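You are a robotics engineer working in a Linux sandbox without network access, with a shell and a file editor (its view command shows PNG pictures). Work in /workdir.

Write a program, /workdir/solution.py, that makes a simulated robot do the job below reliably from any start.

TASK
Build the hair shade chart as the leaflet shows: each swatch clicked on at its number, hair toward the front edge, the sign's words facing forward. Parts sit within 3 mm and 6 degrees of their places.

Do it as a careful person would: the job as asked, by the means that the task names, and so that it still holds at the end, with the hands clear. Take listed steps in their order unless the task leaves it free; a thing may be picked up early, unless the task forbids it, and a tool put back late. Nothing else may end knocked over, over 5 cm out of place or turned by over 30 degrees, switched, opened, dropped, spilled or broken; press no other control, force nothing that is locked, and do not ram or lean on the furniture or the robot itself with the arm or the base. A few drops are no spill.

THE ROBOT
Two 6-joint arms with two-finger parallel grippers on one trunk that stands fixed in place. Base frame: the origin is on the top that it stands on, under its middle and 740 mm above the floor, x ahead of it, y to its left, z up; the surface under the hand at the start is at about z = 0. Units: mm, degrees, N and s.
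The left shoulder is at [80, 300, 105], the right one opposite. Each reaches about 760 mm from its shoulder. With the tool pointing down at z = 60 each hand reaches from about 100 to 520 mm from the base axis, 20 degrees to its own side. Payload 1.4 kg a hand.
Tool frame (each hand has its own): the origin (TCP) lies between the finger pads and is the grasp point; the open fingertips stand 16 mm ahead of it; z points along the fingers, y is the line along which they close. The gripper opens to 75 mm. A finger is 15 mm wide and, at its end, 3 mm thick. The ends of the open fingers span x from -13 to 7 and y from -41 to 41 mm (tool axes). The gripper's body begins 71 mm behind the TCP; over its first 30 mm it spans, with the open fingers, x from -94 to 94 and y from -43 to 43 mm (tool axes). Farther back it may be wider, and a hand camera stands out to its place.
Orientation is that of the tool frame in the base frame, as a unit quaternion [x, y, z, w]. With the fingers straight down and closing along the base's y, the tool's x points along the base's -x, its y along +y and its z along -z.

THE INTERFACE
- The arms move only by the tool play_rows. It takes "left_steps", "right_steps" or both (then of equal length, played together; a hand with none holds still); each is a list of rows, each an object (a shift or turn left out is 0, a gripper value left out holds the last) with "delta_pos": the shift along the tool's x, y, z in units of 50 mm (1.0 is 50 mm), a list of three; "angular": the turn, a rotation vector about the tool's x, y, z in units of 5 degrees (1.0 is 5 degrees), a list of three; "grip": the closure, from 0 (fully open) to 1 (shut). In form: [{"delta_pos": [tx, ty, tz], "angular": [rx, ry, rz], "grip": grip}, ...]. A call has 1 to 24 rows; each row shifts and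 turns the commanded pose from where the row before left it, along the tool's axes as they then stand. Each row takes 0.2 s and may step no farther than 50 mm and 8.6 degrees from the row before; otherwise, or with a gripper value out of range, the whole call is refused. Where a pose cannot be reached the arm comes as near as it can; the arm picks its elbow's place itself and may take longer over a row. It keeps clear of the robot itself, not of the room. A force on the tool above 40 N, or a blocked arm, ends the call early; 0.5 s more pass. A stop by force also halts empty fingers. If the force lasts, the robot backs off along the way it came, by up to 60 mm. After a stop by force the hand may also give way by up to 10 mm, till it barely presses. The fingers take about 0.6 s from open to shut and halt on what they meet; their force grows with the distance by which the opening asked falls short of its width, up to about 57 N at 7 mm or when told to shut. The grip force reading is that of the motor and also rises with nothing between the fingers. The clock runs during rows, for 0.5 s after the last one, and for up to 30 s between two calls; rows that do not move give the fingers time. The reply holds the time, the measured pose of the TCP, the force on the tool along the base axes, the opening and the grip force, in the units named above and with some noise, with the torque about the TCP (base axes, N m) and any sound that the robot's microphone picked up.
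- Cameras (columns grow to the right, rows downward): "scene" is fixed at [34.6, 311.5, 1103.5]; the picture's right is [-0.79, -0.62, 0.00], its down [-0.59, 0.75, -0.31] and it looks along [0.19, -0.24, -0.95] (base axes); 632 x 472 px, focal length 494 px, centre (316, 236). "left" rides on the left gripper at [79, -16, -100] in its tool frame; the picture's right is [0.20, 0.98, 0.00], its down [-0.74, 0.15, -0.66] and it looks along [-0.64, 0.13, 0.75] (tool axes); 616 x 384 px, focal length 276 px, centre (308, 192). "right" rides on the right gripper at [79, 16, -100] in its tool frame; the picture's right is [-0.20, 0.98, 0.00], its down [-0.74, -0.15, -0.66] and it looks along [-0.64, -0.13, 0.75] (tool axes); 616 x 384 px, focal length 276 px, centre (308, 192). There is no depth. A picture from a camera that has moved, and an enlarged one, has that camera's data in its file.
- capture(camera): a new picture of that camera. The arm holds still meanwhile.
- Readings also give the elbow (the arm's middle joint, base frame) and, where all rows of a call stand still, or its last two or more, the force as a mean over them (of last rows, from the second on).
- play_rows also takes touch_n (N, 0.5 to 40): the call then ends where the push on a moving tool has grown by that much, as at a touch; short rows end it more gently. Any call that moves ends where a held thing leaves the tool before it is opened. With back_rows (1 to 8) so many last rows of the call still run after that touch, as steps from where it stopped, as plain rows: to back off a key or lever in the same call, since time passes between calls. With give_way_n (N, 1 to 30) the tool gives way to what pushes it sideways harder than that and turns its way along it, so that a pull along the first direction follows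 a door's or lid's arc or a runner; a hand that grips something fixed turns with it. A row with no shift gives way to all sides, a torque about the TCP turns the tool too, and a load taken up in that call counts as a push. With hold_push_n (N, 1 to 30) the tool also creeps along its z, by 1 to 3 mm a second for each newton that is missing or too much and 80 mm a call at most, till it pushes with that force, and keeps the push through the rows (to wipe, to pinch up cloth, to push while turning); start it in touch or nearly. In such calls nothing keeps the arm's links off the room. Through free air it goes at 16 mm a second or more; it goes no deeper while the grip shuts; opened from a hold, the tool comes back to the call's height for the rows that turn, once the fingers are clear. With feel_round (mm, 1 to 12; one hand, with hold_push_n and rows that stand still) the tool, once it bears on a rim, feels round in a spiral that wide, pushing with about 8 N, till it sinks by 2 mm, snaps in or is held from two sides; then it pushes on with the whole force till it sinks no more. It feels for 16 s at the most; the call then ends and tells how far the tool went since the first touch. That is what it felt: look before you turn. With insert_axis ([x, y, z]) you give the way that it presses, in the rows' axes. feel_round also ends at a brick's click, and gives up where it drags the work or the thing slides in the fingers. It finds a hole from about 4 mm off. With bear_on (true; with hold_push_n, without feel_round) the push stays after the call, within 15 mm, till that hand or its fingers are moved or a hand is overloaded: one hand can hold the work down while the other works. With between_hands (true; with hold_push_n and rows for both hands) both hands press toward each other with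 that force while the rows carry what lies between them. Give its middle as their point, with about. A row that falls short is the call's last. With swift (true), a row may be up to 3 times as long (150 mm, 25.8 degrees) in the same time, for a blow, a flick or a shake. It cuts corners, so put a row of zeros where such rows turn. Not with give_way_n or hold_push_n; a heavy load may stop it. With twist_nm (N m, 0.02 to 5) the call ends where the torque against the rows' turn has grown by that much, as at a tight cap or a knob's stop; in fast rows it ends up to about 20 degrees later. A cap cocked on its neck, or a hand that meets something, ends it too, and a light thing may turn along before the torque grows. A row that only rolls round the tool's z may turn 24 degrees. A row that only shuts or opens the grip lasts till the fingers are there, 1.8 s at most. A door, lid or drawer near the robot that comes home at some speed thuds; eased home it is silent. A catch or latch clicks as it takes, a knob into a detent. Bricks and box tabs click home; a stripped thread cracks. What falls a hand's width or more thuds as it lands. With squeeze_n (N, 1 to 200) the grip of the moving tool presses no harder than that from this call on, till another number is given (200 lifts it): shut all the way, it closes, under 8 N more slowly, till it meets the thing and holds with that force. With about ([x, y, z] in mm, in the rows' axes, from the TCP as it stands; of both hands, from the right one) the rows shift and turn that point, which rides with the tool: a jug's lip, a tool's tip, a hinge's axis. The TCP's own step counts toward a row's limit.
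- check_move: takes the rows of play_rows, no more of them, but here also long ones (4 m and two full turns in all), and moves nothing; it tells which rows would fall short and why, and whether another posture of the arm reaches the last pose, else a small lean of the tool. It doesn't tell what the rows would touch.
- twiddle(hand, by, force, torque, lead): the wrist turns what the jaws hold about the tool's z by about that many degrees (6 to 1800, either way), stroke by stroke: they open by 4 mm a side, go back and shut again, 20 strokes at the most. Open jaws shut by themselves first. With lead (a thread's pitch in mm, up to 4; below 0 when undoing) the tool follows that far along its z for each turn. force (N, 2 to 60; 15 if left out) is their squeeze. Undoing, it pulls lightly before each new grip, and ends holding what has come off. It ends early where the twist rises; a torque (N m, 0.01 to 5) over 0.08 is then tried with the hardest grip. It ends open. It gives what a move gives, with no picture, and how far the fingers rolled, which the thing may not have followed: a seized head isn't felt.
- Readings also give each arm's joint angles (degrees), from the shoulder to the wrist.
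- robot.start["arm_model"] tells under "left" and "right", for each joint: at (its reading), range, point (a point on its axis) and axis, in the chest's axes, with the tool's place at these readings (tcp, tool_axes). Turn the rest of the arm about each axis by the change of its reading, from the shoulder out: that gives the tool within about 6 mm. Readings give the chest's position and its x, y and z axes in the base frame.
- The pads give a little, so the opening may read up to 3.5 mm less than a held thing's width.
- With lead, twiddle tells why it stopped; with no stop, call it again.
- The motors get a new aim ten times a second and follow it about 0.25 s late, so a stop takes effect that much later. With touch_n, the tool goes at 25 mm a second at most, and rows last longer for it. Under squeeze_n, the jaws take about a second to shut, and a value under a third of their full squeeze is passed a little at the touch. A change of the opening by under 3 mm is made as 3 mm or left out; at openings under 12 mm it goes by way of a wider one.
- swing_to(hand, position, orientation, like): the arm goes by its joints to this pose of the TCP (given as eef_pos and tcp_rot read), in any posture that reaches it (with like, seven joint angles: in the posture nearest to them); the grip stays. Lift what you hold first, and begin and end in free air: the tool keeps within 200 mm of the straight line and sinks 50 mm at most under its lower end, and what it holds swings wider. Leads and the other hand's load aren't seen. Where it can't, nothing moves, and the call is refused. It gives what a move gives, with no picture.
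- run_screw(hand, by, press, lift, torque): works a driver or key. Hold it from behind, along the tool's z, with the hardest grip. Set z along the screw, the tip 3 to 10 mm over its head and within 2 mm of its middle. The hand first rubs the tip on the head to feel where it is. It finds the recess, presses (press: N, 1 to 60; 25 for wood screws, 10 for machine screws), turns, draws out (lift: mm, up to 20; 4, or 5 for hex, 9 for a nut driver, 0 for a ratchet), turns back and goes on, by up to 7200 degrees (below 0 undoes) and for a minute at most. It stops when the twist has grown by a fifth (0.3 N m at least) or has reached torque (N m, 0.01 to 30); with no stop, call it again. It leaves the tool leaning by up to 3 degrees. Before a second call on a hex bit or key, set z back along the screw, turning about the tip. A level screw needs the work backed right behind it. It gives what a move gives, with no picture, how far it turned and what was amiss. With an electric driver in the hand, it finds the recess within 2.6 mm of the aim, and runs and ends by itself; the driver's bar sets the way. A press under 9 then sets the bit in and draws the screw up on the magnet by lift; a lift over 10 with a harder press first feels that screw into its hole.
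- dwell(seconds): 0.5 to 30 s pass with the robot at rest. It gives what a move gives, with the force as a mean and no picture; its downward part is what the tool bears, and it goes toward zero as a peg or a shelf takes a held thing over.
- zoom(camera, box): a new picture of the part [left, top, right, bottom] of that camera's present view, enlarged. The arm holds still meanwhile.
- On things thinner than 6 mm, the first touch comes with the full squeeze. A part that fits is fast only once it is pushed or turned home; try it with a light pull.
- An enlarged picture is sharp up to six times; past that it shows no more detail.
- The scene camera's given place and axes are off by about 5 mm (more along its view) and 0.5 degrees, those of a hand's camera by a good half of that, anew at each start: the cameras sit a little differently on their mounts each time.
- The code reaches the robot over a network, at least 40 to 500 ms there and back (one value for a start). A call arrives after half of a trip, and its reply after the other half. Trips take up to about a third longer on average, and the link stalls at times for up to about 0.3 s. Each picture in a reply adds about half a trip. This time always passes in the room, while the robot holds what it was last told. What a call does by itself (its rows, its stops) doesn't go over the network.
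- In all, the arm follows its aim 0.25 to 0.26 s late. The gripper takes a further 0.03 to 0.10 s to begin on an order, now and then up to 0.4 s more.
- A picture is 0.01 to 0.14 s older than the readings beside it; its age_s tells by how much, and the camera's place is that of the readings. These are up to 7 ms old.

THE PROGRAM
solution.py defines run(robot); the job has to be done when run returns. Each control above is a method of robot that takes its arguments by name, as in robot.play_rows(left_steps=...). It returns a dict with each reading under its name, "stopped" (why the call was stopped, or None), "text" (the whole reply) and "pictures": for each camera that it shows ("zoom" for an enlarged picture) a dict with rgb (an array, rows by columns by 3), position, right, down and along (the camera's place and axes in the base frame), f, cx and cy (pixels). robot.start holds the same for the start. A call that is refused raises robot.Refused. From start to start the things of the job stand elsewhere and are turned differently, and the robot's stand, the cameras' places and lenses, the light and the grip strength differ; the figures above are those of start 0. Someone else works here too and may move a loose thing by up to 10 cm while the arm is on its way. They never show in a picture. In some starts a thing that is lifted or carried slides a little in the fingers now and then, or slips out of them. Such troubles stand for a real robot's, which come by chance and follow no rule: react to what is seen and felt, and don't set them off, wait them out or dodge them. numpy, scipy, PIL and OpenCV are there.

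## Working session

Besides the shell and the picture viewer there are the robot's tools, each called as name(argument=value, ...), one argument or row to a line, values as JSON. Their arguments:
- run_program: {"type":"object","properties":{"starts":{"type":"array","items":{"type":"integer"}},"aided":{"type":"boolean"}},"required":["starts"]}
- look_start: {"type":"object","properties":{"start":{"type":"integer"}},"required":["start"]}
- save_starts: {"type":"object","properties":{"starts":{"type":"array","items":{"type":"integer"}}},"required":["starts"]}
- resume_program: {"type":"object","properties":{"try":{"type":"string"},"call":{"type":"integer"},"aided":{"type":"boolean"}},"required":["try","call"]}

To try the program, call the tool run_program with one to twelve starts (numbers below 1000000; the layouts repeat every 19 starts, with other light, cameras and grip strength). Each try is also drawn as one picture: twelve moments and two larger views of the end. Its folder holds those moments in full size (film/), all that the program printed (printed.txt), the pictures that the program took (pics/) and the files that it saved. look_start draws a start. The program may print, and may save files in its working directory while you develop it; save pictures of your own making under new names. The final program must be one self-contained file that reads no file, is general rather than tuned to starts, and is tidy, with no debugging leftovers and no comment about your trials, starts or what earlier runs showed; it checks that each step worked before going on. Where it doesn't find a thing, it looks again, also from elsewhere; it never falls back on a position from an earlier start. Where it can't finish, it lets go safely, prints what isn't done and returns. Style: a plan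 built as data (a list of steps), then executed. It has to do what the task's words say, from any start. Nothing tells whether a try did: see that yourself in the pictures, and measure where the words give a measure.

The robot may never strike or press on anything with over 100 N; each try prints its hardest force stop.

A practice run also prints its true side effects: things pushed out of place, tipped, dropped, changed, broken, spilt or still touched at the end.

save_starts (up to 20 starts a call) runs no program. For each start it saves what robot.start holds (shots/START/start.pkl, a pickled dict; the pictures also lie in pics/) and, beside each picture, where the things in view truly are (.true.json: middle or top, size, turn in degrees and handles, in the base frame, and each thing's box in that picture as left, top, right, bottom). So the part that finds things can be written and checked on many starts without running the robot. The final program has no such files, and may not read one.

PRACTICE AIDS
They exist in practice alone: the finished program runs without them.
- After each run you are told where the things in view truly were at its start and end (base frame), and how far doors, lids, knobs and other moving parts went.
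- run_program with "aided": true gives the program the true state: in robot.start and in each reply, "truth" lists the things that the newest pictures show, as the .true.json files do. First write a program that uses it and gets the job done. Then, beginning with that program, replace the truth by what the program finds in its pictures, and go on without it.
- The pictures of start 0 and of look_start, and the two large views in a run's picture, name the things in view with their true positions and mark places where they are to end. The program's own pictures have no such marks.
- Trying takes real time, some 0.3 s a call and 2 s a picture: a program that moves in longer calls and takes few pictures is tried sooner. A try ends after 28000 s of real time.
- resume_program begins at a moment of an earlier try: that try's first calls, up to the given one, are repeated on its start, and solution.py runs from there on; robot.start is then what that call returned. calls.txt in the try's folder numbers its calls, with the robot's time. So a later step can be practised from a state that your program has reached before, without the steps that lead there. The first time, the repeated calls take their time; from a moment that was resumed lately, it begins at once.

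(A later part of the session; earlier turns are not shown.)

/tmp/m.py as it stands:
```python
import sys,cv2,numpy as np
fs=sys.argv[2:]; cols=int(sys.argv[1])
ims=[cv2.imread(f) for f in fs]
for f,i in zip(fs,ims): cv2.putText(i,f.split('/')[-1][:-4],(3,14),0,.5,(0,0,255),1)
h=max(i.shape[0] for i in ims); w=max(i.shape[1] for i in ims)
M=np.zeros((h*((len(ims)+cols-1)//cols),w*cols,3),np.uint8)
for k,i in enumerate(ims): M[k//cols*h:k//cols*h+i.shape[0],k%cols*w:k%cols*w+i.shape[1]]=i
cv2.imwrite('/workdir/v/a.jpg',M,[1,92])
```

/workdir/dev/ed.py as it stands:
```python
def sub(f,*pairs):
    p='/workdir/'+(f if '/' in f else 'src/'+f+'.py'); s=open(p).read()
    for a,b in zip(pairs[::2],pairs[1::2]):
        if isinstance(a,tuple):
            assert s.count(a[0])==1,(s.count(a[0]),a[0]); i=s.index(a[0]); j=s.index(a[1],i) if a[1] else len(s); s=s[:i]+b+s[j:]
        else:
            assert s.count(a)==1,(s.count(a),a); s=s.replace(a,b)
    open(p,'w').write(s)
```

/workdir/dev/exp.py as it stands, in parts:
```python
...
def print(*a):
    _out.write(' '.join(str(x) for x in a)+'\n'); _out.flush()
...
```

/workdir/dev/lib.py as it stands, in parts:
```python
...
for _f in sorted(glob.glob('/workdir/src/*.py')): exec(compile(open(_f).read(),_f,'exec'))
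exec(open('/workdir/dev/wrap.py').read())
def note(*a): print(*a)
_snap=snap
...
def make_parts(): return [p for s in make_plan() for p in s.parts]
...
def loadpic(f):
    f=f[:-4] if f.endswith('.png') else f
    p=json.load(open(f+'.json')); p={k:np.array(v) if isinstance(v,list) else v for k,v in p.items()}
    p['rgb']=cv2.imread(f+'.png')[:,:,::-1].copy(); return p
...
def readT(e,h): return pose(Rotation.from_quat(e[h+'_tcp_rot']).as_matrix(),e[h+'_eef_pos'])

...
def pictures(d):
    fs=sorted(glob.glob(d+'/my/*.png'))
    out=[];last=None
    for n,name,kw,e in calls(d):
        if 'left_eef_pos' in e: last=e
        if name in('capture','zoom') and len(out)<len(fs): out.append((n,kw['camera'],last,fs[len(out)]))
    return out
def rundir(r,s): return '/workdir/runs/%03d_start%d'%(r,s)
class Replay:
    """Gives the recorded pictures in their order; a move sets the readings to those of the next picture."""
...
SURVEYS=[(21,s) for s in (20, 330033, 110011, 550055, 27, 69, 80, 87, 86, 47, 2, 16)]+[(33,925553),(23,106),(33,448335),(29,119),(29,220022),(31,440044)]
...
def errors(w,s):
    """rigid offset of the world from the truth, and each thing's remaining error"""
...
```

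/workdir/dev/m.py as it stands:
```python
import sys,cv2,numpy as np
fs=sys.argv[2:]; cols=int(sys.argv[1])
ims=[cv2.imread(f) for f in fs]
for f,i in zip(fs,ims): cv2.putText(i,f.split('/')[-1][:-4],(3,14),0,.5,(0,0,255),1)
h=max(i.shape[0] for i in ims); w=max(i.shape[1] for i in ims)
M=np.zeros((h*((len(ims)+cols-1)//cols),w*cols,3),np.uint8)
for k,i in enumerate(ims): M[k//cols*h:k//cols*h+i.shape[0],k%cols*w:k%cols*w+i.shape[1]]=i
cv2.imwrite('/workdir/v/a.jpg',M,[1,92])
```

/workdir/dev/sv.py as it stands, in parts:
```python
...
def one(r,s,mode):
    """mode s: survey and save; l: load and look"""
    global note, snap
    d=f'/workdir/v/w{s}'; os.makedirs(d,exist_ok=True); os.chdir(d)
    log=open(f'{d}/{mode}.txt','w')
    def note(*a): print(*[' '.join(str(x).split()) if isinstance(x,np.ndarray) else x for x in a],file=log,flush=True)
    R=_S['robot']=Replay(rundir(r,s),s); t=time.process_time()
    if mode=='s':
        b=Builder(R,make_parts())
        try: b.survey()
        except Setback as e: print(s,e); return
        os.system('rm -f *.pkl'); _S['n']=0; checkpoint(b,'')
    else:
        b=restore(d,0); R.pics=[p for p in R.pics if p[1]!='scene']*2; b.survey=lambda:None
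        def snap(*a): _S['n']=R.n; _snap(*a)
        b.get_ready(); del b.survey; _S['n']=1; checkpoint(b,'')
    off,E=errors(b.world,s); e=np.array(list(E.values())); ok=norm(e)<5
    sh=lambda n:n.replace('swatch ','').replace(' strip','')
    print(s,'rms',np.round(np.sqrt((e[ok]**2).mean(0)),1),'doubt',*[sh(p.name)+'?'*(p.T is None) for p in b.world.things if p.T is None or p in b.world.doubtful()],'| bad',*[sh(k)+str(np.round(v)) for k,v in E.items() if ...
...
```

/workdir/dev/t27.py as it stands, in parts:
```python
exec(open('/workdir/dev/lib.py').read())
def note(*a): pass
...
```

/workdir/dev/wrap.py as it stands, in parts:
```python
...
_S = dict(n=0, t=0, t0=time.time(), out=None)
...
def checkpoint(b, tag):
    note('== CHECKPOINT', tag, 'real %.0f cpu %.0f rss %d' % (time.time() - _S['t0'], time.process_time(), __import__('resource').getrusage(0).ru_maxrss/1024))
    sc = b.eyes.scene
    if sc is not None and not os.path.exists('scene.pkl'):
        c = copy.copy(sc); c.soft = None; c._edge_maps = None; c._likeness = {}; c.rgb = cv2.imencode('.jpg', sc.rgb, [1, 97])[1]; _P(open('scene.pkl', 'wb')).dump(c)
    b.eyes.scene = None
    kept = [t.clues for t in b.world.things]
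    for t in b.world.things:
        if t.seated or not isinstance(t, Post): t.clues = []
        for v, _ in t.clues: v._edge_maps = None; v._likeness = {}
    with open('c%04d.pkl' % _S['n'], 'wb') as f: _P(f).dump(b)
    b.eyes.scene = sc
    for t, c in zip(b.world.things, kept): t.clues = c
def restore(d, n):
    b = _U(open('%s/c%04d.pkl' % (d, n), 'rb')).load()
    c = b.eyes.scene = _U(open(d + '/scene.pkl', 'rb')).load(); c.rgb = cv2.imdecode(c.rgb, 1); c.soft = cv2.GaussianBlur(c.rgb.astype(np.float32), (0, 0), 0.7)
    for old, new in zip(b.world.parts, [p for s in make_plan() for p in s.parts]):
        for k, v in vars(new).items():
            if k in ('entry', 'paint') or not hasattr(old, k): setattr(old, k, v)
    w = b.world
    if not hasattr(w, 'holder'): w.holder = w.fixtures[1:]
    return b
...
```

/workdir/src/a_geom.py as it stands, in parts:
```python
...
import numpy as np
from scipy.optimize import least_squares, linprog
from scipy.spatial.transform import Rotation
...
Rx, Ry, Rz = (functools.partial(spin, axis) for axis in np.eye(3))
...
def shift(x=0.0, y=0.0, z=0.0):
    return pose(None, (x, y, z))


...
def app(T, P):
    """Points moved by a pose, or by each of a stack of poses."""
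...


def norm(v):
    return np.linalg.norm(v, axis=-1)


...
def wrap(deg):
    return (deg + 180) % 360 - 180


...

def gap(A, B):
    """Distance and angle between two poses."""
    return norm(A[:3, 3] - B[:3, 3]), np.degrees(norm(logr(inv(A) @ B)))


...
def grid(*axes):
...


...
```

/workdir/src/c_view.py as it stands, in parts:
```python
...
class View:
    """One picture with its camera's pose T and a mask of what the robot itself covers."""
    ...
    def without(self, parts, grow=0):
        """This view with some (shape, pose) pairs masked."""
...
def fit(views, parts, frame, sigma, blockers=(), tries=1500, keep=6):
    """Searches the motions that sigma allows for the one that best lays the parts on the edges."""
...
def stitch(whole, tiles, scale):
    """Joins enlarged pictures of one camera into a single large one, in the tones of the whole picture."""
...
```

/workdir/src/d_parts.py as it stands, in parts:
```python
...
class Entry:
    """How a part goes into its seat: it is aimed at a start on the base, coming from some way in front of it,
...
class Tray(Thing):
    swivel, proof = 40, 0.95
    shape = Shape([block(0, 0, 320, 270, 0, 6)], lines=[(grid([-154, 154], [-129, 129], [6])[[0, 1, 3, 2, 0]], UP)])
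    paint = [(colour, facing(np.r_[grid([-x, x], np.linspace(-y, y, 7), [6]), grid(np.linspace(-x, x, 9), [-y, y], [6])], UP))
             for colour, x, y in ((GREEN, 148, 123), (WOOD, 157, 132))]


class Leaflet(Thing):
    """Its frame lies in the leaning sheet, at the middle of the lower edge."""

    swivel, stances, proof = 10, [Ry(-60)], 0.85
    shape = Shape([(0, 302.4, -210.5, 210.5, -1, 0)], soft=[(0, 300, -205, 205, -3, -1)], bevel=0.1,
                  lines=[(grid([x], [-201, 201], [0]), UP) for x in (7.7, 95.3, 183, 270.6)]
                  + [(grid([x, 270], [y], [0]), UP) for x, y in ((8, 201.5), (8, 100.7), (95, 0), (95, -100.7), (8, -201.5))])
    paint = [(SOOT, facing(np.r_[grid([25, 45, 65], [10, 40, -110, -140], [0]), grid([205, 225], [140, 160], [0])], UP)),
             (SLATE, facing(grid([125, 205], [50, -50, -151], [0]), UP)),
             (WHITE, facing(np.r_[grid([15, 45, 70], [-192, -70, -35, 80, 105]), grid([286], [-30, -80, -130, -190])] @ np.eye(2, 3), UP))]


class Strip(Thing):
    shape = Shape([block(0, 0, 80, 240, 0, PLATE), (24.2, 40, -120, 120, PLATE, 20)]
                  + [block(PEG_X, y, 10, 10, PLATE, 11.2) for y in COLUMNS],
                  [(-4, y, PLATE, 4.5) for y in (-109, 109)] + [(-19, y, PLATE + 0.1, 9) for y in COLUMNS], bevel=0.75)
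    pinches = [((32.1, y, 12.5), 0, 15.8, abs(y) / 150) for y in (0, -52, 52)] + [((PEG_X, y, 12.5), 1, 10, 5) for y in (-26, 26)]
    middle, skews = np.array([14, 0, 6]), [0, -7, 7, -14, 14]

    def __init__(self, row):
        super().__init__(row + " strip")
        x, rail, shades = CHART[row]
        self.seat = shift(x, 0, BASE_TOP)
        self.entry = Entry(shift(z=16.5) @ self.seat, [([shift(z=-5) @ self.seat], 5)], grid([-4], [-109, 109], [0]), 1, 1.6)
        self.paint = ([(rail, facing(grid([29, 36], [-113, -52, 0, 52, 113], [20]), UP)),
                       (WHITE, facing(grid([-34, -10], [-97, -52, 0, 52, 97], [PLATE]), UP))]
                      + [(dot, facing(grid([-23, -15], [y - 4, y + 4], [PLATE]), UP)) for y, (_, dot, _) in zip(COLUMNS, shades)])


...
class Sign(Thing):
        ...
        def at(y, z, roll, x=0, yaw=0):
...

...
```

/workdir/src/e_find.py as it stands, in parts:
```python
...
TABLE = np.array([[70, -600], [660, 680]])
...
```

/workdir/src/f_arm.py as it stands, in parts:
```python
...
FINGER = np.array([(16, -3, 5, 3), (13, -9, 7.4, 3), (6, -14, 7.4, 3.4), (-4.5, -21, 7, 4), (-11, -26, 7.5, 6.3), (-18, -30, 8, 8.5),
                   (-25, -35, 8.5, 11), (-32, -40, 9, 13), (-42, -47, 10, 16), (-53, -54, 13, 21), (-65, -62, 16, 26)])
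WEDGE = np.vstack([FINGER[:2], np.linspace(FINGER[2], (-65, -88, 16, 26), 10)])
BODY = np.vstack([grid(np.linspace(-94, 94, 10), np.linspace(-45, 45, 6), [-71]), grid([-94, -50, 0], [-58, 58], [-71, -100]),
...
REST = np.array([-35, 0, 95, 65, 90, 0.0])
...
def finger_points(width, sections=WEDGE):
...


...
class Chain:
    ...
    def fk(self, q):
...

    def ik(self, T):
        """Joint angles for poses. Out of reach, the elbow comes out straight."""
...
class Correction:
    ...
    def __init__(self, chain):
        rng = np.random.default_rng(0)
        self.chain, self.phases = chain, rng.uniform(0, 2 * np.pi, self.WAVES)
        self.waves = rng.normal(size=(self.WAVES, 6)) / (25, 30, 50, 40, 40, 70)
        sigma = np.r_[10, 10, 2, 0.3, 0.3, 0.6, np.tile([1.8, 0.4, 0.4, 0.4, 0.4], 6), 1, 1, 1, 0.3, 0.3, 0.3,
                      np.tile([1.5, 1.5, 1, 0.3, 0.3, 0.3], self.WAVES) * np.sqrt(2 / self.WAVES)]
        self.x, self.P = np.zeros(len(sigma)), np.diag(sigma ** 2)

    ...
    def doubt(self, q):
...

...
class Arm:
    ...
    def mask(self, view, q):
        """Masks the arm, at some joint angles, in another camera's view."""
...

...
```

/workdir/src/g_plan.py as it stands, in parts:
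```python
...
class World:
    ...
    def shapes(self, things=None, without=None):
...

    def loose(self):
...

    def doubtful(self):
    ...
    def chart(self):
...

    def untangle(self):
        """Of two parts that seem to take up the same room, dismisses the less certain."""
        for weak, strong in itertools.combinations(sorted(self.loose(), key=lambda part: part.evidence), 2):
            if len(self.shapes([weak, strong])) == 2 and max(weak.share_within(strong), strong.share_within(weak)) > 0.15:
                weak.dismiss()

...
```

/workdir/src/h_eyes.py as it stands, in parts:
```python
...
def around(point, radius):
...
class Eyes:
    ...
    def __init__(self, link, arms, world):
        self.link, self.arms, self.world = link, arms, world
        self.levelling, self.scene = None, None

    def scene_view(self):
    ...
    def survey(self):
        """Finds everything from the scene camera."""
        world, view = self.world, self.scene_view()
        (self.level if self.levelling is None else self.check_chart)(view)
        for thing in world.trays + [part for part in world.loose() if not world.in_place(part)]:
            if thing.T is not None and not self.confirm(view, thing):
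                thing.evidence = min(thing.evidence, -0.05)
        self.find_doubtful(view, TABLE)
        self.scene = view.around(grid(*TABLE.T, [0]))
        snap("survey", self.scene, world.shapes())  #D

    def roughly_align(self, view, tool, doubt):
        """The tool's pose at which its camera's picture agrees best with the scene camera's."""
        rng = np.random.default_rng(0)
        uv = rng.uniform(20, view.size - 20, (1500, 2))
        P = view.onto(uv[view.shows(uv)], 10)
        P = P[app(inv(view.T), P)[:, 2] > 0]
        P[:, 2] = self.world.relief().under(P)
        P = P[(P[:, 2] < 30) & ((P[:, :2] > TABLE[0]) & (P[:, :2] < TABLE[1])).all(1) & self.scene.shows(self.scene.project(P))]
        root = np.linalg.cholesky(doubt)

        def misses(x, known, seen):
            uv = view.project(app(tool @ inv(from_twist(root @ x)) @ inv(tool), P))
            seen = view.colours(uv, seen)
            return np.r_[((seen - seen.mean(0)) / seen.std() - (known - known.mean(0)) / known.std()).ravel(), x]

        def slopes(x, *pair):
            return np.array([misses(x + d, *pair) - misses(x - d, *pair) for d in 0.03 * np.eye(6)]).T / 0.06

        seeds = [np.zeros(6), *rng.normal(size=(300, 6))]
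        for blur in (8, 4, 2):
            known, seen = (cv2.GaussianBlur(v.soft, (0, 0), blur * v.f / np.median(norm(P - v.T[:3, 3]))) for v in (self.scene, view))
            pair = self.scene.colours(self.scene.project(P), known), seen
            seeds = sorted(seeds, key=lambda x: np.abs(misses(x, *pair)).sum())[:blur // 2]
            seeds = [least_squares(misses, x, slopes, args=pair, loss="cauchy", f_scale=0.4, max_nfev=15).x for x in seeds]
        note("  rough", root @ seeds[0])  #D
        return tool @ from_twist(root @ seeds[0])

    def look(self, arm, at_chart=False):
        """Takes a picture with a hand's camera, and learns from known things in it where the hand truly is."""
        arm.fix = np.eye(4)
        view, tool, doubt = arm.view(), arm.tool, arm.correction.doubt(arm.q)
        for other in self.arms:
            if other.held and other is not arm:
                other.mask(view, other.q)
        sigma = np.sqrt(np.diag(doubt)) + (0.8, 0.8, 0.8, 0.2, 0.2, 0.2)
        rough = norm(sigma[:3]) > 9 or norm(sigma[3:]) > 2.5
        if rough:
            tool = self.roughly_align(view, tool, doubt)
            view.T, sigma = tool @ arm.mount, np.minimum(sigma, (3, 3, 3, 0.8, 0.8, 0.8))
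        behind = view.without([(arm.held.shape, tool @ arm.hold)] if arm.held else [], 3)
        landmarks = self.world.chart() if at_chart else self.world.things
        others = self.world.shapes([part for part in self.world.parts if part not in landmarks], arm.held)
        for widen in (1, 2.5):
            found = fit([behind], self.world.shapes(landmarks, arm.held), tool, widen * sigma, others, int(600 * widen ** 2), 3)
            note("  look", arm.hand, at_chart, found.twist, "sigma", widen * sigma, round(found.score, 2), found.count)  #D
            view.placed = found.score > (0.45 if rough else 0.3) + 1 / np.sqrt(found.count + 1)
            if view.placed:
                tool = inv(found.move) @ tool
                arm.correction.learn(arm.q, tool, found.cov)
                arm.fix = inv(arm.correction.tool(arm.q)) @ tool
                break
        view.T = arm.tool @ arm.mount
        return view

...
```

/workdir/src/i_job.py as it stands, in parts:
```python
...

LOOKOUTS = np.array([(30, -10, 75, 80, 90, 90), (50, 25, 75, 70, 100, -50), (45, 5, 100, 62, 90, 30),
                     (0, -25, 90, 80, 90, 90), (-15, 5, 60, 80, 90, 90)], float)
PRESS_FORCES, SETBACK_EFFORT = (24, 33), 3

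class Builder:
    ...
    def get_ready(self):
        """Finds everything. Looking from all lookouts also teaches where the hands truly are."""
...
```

View /workdir/v/a.png

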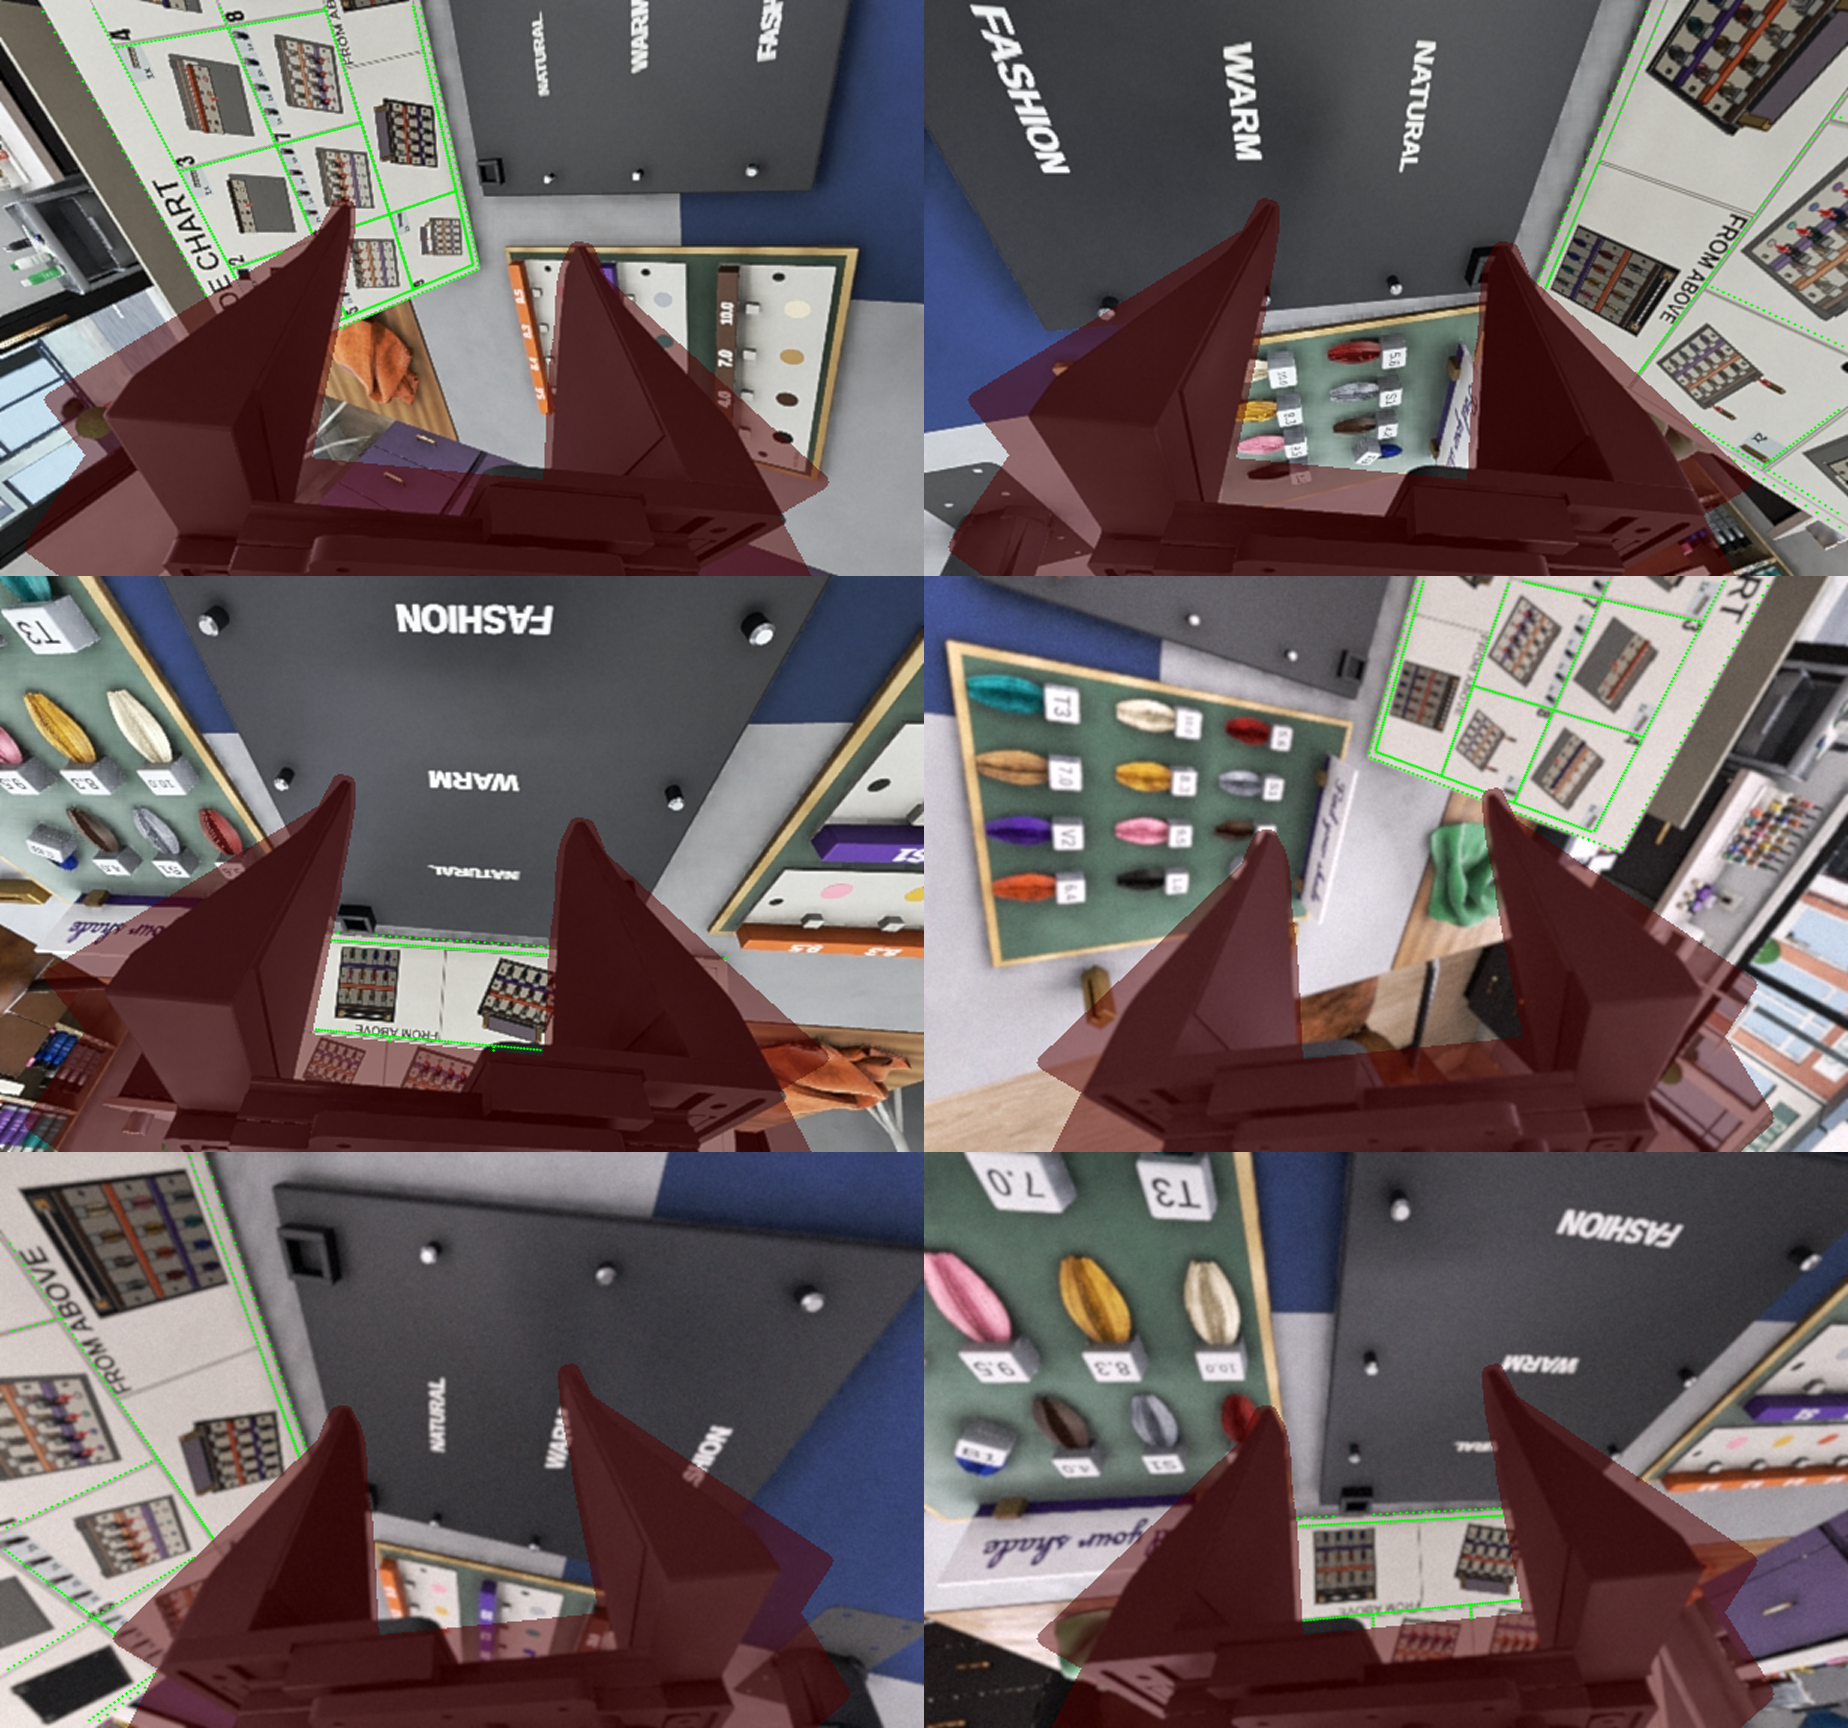

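```bash
cd /workdir; cat > /tmp/e.py <<'E'
exec(open('/workdir/dev/ed.py').read())
sub('d_parts','soft=[(0, 300, -205, 205, -3, -1)]','soft=[(-4.7, 300, -205, 205, -3, -1)]',
'''    swivel, proof = 40, 0.95''','''    swivel, proof = 15, 0.95''',
'''        self.entry = Entry(shift(z=16.5) @ self.seat, [([shift(z=-5) @ self.seat], 5)], grid([-4], [-109, 109], [0]), 1, 1.6)
''','''        circling = [self.seat @ shift(*2.2 * Rz(60 * k)[0, :2], 9 - 0.7 * k) for k in range(8)]
        way = [shift(z=9) @ self.seat, *circling, shift(z=-6) @ self.seat]
        self.entry = Entry(shift(z=16.5) @ self.seat, [(way, 6)], grid([-4], [-109, 109], [0]), 1, 1.6, speed=0.05)
''',
'''class Strip(Thing):
''','''class Strip(Thing):
    """It circles as it is lowered, so that its holes find the pins."""

''')
sub('f_arm','WEDGE = np.vstack([FINGER[:2], np.linspace(FINGER[2], (-65, -88, 16, 26), 10)])',
'WEDGE = np.vstack([FINGER[:2], FINGER[2] + np.outer(np.linspace(0, 1, 12) ** 1.4, (-65, -88, 16, 26) - FINGER[2])])',
'np.r_[10, 10, 2,','np.r_[12, 12, 2,')
sub('a_geom','least_squares, linprog','linprog')
sub('h_eyes','        self.levelling, self.scene = None, None\n','        self.levelling = None\n',
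'''        self.scene = view.around(grid(*TABLE.T, [0]))
        snap("survey", self.scene, world.shapes())  #D
''','''        snap("survey", view.around(grid(*TABLE.T, [0])), world.shapes())  #D
''',
('    def roughly_align(','    def look('),'',
('        view, tool, doubt = arm.view()','            view.placed = found'),'''        world, view, tool = self.world, arm.view(), arm.tool
        for other in self.arms:
            if other.held and other is not arm:
                other.mask(view, other.q)
        behind = view.without([(arm.held.shape, tool @ arm.hold)] if arm.held else [], 3)
        landmarks = world.chart() if at_chart else world.landmarks()
        others = world.shapes([part for part in world.parts if part not in landmarks], arm.held)
        sigma = np.sqrt(np.diag(arm.correction.doubt(arm.q))) + (0.8, 0.8, 0.8, 0.2, 0.2, 0.2)
        rough = norm(sigma[:3]) > 9
        for widen in (1, 1.5 if rough else 2.5):
            reach = widen * norm(sigma[:3])
            found = fit([behind], world.shapes(landmarks, arm.held), tool, widen * sigma, others, int(400 + 60 * reach ** 2), int(3 + reach / 4))
            note("  look", arm.hand, at_chart, found.twist, "sigma", widen * sigma, round(found.score, 2), found.count)  #D
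''')
sub('g_plan','''    def untangle(self):''','''    def landmarks(self):
        return self.chart() + [self.leaflet] + [thing for thing in self.trays + self.loose() if thing.evidence > -0.1]

    def untangle(self):''')
sub('i_job',('LOOKOUTS = ','PRESS_FORCES, S'),'''LOOKOUTS = np.array([(50, 25, 75, 70, 100, -50), (45, 5, 100, 62, 90, 30), (30, -10, 75, 80, 90, 90),
                     (0, -25, 90, 80, 90, 90), (-15, 5, 60, 80, 90, 90)], float)
''')
sub('dev/wrap.py',('    sc = b.eyes.scene','    kept = '),'','    b.eyes.scene = sc\n','',('    c = b.eyes.scene = _U','    for old, new'),'')
E
python3 /tmp/e.py; grep -n "wrap(\|tilt_of\|yaw_of" src/*.py | grep -v "#D"; cat > dev/t28.py <<'E'
# replays get_ready from recorded pictures, choosing each picture by the joint angles
exec(open('/workdir/dev/lib.py').read())
def one(r,s):
    global note, snap
    d=rundir(r,s); o=f'/workdir/v/w{s}'; os.makedirs(o,exist_ok=True); os.chdir(o); os.system('rm -f *.jpg *.pkl')
    log=open('l.txt','w'); looks=[]
    def note(*a):
        print(*[' '.join(str(x).split()) if isinstance(x,np.ndarray) else x for x in a],file=log,flush=True)
        if a[0]=='  look': looks.append(a[6])
    def snap(*a): _S['n']+=1; _snap(*a)
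    _S['n']=0; R=_S['robot']=Replay(d,s); b=Builder(R,make_parts()); P=pictures(d); at=[0]; t=time.process_time()
    def sweep(arm,q,width=None):
        c=[(np.abs(arm.chain.ik(readT(p[2],arm.hand))-q).max()//5,not(k+1<len(P) and 'zoom' in P[k+1][3]),k) for k,p in enumerate(P[:90]) if p[1]==arm.hand and 'zoom' not in p[3]]
        at[0]=min(c)[2]; b.link.state=P[at[0]][2]
    def view(cam,zoom=1):
        whole=loadpic(P[at[0]][3])
        return View(whole if zoom==1 else stitch(whole,[loadpic(p[3]) for p in itertools.takewhile(lambda p:'zoom' in p[3],P[at[0]+1:])],zoom))
    def survey():
        at[0]=[p[1] for p in P].index('scene'); b.link.state=P[at[0]][2]; b.eyes.survey()
    b.sweep,b.link.view,b.survey,b.clear_away=sweep,view,survey,lambda but=None:0
    b.get_ready(); del b.sweep,b.link.view,b.survey,b.clear_away; _S['n']=0; checkpoint(b,'')
    off,E=errors(b.world,s); e=np.array(list(E.values())); ok=norm(e)<5
    sh=lambda n:n.replace('swatch ','').replace(' strip','')
    print(s,'rms',np.round(np.sqrt((e[ok]**2).mean(0)),1),'doubt',*[sh(p.name)+'?'*(p.T is None) for p in b.world.things if p.T is None or p in b.world.doubtful()],'| bad',*[sh(k)+str(np.round(v)) for k,v in E.items() if norm(v)>=5 and not (k[-2:] in('B1','T3','S1','.0') and 45<norm(v)<57)],'| trays',*[np.round(app(b.world.M,t.T[:3,3])[:2]) for t in b.world.trays if t.T is not None],'looks',*['%d'%(100*x) for x in looks],'cpu %.0f'%(time.process_time()-t),flush=True)
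a=sys.argv[1]
for r,s in (SURVEYS[::-1][int(a[1])::2] if a[0]=='h' else [x for x in SURVEYS if str(x[1]) in a.split(',')]): one(r,s)
E
export OMP_NUM_THREADS=1 OPENBLAS_NUM_THREADS=1; time (python3 dev/t28.py 925553 > /tmp/o0 2>&1 & python3 dev/t28.py 106 > /tmp/o1 2>&1; wait); cat /tmp/o0 /tmp/o1; grep -v "hunt\|review" v/w925553/l.txt | cut -c1-150
```

```text
src/a_geom.py:65:def wrap(deg):
src/a_geom.py:69:def yaw_of(T):
src/a_geom.py:73:def tilt_of(T):
925553 rms [0.8 0.8 0.4] doubt | bad | trays [336. 391.] [ 340. -247.] looks 57 68 60 78 78 70 74 65 68 76 cpu 115
106 rms [0.5 0.7 0.4] doubt | bad | trays [336. 381.] [ 334. -240.] looks 60 68 62 79 80 68 74 66 68 76 cpu 155
  find base [372.25 41.78 0. ] 1 0 [0.44 0.56 0.36 0.1 ]
  level [-0. 0. -6.36 -0.23 -0.06 -0. ]
  find base [368.06 48.86 -0. ] 1 0 [0.43 0.58 0.36 0.11]
  find leaflet [551.75 9.85 5.57] -1 60 [ 0.3 0.62 0.14 -0.15]
  find left tray [359.77 384.67 -0. ] 1 0 [0.37 0.66 0.96 0.08]
  find right tray [ 611.39 -385.44 0. ] 0 0 [ 0.19 0.44 0.54 -0.33]
  look right False [-12.81 21.8 -6.69 0.79 -0.46 0.54] sigma [19.27 17.74 15.43 2.94 2.78 2.94] 0.58 1279
  look right False [ 0.8 0.76 0.89 -0.39 -0.25 0.44] sigma [3.78 3.79 3. 0.81 0.85 0.66] 0.68 822
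  look right False [-1.54 1.52 1.69 0.24 -0.24 -0.18] sigma [3.57 4.04 3.13 0.75 0.8 0.65] 0.6 932
  DISMISS right post [ 540.7 -303.84 9. ]
  find right tray [ 364.86 -252.79 0. ] 1 0 [0.55 0.67 0.86 0.28]
  look right False [-1.41 -1.83 -1.18 0.1 -0.52 -0.21] sigma [3.37 3.87 2.57 0.6 0.61 0.57] 0.78 969
  look right False [-0.9 -1.18 1.55 -0.18 -0.46 -0.01] sigma [3.74 2.98 2.88 0.62 0.59 0.55] 0.78 628
  DISMISS left post [ 330.19 -356.53 -0. ]
  look left False [ 5.41 -22.89 -6.01 0.71 1.15 -2.77] sigma [19.31 17.76 15.49 2.95 2.78 2.94] 0.7 1659
  look left False [ 1.35 1.62 0.52 -0.17 -0.63 -0.7 ] sigma [3.81 3.83 2.97 0.81 0.85 0.66] 0.74 1923
  look left False [-0.2 2.85 3.16 0.34 -0.11 0.71] sigma [3.58 4.01 3.12 0.75 0.79 0.65] 0.65 1937
  look left False [-4.73 -1.52 0.99 0.79 -0.34 -0.2 ] sigma [3.24 3.4 2.53 0.57 0.58 0.57] 0.68 1253
  look left False [ 0.35 -3.49 -0.77 0.32 -0.18 -0.38] sigma [3.69 3.04 2.9 0.62 0.58 0.55] 0.76 1357
== CHECKPOINT  real 119 cpu 116 rss 309
real	2m42.354s
user	4m31.437s
sys	0m0.864s
```

```bash
cd /workdir; sed -n 63,76p src/a_geom.py; python3 - <<'E'
exec(open('/workdir/dev/ed.py').read())
s=open('/workdir/src/a_geom.py').read(); part=s[s.index('def wrap('):s.index('def gap(')]
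sub('a_geom',part,''); open('/workdir/dev/wrap.py','a').write(part)
exec(open('/workdir/dev/lib.py').read())
b=Builder(Replay(rundir(33,925553),0),make_parts()); c=b.arms[1].chain
for q in [REST,*LOOKOUTS]: print(c.fk(q)[:3,3],app(c.fk(q),finger_points(75))[:,2].min())
print(app(c.fk(np.linspace(REST,LOOKOUTS[0],10)),finger_points(75))[...,2].min(1))
E
export OMP_NUM_THREADS=1 OPENBLAS_NUM_THREADS=1; time (python3 dev/t28.py h0 > /tmp/o0 2>&1 & python3 dev/t28.py h1 > /tmp/o1 2>&1; wait); cat /tmp/o0 /tmp/o1
```

```text
def wrap(deg):
    return (deg + 180) % 360 - 180


def yaw_of(T):
    return np.degrees(np.arctan2(T[1, 0] - T[0, 1], T[0, 0] + T[1, 1]))


def tilt_of(T):
    return np.degrees(np.arccos(np.clip(T[2, 2], -1, 1)))


[ 314.01 -477.96  166.53] 149.7817081158571
[361.88 -36.89 127.47] 102.05079985425127
[265.11 -63.87 119.8 ] 98.68176478978143
[ 305.29 -107.66  326.03] 289.6908857705564
[ 302.9  -256.09  305.3 ] 268.9605161476153
[ 436.05 -355.3   329.03] 292.6979645309274
[149.78 144.48 139.19 133.92 128.67 123.43 118.19 112.92 107.6  102.05]
Still running in the background as job /tmp/bash_jobs.1000/b1b194d98e6c (pid 9612).
```

```bash
cat /tmp/o0 /tmp/o1
```

```text
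440044 rms [0.4 0.5 0.4] doubt | bad | trays [335. 379.] [ 335. -240.] looks 64 69 66 80 81 76 77 70 79 80 cpu 94
119 rms [0.3 0.7 0.4] doubt | bad | trays [339. 383.] [ 335. -240.] looks 67 73 69 83 85 72 77 72 76 80 cpu 93
106 rms [0.5 0.7 0.4] doubt | bad | trays [336. 381.] [ 334. -240.] looks 60 68 62 79 80 68 74 66 68 76 cpu 147
16 rms [0.4 0.6 0.4] doubt | bad | trays [336. 329.] [ 335. -290.] looks 71 73 69 80 78 75 75 72 78 74 cpu 89
47 rms [0.3 0.6 0.4] doubt | bad | trays [285. 431.] [ 285. -190.] looks 66 71 76 77 92 80 79 74 76 83 cpu 41
87 rms [0.4 0.5 0.4] doubt | bad | trays [335. 381.] [ 335. -241.] looks 70 72 73 81 81 80 81 74 79 82 cpu 54
69 rms [0.5 0.8 0.4] doubt | bad | trays [337. 358.] [ 335. -290.] looks 70 69 68 84 84 76 77 71 82 80 cpu 96
550055 rms [0.4 0.4 0.4] doubt | bad | trays [339. 383.] [ 335. -240.] looks 73 78 77 86 87 75 76 69 72 75 cpu 92
330033 rms [0.5 0.5 0.4] doubt | bad | trays [334. 380.] [ 335. -240.] looks 43 43 56 57 77 81 68 69 50 67 70 cpu 120
220022 rms [0.7 0.8 0.4] doubt | bad | trays [335. 379.] [ 336. -240.] looks 61 72 73 84 82 65 66 62 66 68 cpu 77
448335 rms [0.6 1.  0.4] doubt | bad | trays [336. 379.] [ 336. -240.] looks 61 67 65 78 79 72 77 70 74 77 cpu 84
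925553 rms [0.8 0.8 0.4] doubt | bad | trays [336. 391.] [ 340. -247.] looks 57 68 60 78 78 70 74 65 68 76 cpu 110
2 rms [0.6 0.7 0.4] doubt | bad | trays [335. 379.] [ 335. -240.] looks 61 69 70 83 82 70 71 65 72 72 cpu 85
86 rms [0.1 0.7 0.4] doubt | bad | trays [336. 375.] [ 335. -241.] looks 68 75 73 80 83 76 76 74 81 79 cpu 39
80 rms [0.3 0.5 0.4] doubt | bad | trays [337. 381.] [ 335. -240.] looks 54 60 72 83 84 72 64 57 49 66 cpu 117
27 rms [0.6 0.7 0.4] doubt | bad warm[ 3.  6. -6.] | trays [335. 379.] [ 335. -240.] looks 56 64 66 79 77 67 67 63 59 70 cpu 96
110011 rms [0.4 0.4 0.4] doubt | bad | trays [335. 430.] [ 331. -192.] looks 65 70 77 80 79 77 76 72 74 75 cpu 76
20 rms [0.2 0.7 0.3] doubt | bad | trays [335. 431.] [ 331. -192.] looks 61 67 78 83 76 68 69 63 69 75 cpu 100
```

```bash
cd /workdir; grep "find\|level\|look" v/w330033/l.txt v/w80/l.txt | cut -c1-150; python3 dev/m.py 3 v/w330033/s000[2347]_cal.jpg v/w80/s0010_cal.jpg v/w27/s0010_cal.jpg
```

```text
v/w330033/l.txt:  find base [342.43 77.66 0. ] -1 0 [0.47 0.58 0.34 0.15]
v/w330033/l.txt:  level [ 0. 0. -0.02 -0. 0.06 -0. ]
v/w330033/l.txt:  find base [344.18 79.8 -0. ] -1 0 [0.47 0.6 0.34 0.17]
v/w330033/l.txt:  find leaflet [488.58 14.67 5.57] 1 60 [ 0.27 0.48 0.26 -0.1 ]
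v/w330033/l.txt:  find left tray [341.06 367.63 -0. ] -1 0 [ 0.3 0.48 0.95 -0.17]
v/w330033/l.txt:  find right tray [ 336.95 -253.09 0. ] -1 0 [ 0.28 0.59 0.65 -0.08]
v/w330033/l.txt:  look right False [-17.95 -1.79 -0.84 0.05 -2.46 -4.72] sigma [19.31 17.76 15.48 2.95 2.78 2.93] 0.43 960
v/w330033/l.txt:  look right False [-17.95 -1.79 -0.84 0.05 -2.46 -4.71] sigma [28.96 26.64 23.22 4.42 4.17 4.4 ] 0.43 961
v/w330033/l.txt:  look right False [-0.83 16.05 1.3 -1.97 -0.06 -4.76] sigma [18.13 17.67 12.93 2.54 3.18 2.88] 0.56 975
v/w330033/l.txt:  look right False [-2.25 -1.81 -1.45 -0.06 -0.55 0.01] sigma [3.99 4.19 3.33 0.81 0.89 0.68] 0.58 1440
v/w330033/l.txt:  look right False [ 0.99 -5.61 -0.57 0.15 -0.59 -0.44] sigma [3.63 3.92 2.74 0.6 0.59 0.58] 0.77 1340
v/w330033/l.txt:  look right False [-2.19 -1.87 1.1 0.22 -0.51 -0.07] sigma [4.01 3. 3.13 0.63 0.59 0.59] 0.81 823
v/w330033/l.txt:  look left False [ 6.35 -3.36 -2.03 0.06 -1.76 1.82] sigma [19.28 17.73 15.45 2.94 2.78 2.94] 0.68 1612
v/w330033/l.txt:  look left False [ 0.99 -0.18 0.21 0.36 -0.65 -0.27] sigma [3.79 3.78 2.95 0.81 0.85 0.66] 0.69 1658
v/w330033/l.txt:  look left False [ 0.25 1.73 -1.03 0.54 -0.57 0.41] sigma [3.57 4.04 3.11 0.75 0.8 0.65] 0.5 1404
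v/w330033/l.txt:  look left False [-3.35 -1.08 -0.87 -0.08 -0.15 -0.21] sigma [3.29 3.7 2.55 0.59 0.59 0.58] 0.67 991
v/w330033/l.txt:  look left False [-2.71 -1.7 1.73 -0.16 -0.12 -0.22] sigma [3.76 3.09 2.98 0.63 0.59 0.55] 0.7 1315
v/w80/l.txt:  find base [341.68 79.53 -0. ] -4 0 [0.57 0.57 0.54 0.24]
v/w80/l.txt:  level [ 0. 0. 0.89 -0.09 0.19 0. ]
v/w80/l.txt:  find base [347.44 87.45 0. ] -4 0 [0.6 0.69 0.54 0.39]
v/w80/l.txt:  find leaflet [539.62 53.74 5.57] 0 60 [0.35 0.67 0.79 0.17]
v/w80/l.txt:  find left tray [251.73 391.04 -0. ] 0 0 [ 0.24 0.63 0.42 -0.08]
v/w80/l.txt:  find right tray [ 335.96 -238.79 -0. ] 0 0 [ 0.3 0.6 1. -0.05]
v/w80/l.txt:  look right False [ 6.59 0.12 2.49 -1.88 0.26 -0.84] sigma [19.3 17.76 15.48 2.94 2.78 2.94] 0.54 1828
v/w80/l.txt:  look right False [-0.78 -0.74 2.08 -0.22 -0.06 0.31] sigma [3.8 3.8 2.95 0.81 0.84 0.66] 0.6 1410
v/w80/l.txt:  look right False [0.59 0.79 0.59 0.2 0.27 0.01] sigma [3.6 4.03 3.17 0.75 0.8 0.66] 0.72 1294
v/w80/l.txt:  look right False [-1.35 -0.06 -0.53 0.05 -0.28 -0.02] sigma [3.24 3.45 2.5 0.57 0.58 0.56] 0.83 1281
v/w80/l.txt:  look right False [-1.63 -1.53 1.45 -0.12 -0.22 0.13] sigma [3.6 2.89 2.86 0.61 0.58 0.55] 0.84 520
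v/w80/l.txt:  look left False [ 5.71 0.21 3.36 2.37 1.75 -1.08] sigma [19.28 17.75 15.43 2.94 2.78 2.94] 0.72 1836
v/w80/l.txt:  look left False [-0.88 2.12 1.27 0.57 0.47 -0.24] sigma [3.79 3.78 2.91 0.81 0.84 0.65] 0.64 2332
v/w80/l.txt:  look left False [-1.29 -2.7 0.59 -0.61 0.14 -0.2 ] sigma [3.61 4.03 3.17 0.75 0.8 0.66] 0.58 1757
v/w80/l.txt:  look left False [-2.12 -8.7 7.17 -2.28 0.15 -0.04] sigma [3.24 3.57 2.49 0.58 0.58 0.57] 0.49 1819
v/w80/l.txt:  find left tray [339.38 382.82 -0. ] 0 0 [0.39 0.65 0.62 0.1 ]
v/w80/l.txt:  look left False [-3.43 4.38 -2.21 0.21 -0.48 0.03] sigma [3.51 2.99 2.85 0.61 0.58 0.55] 0.66 1018
```

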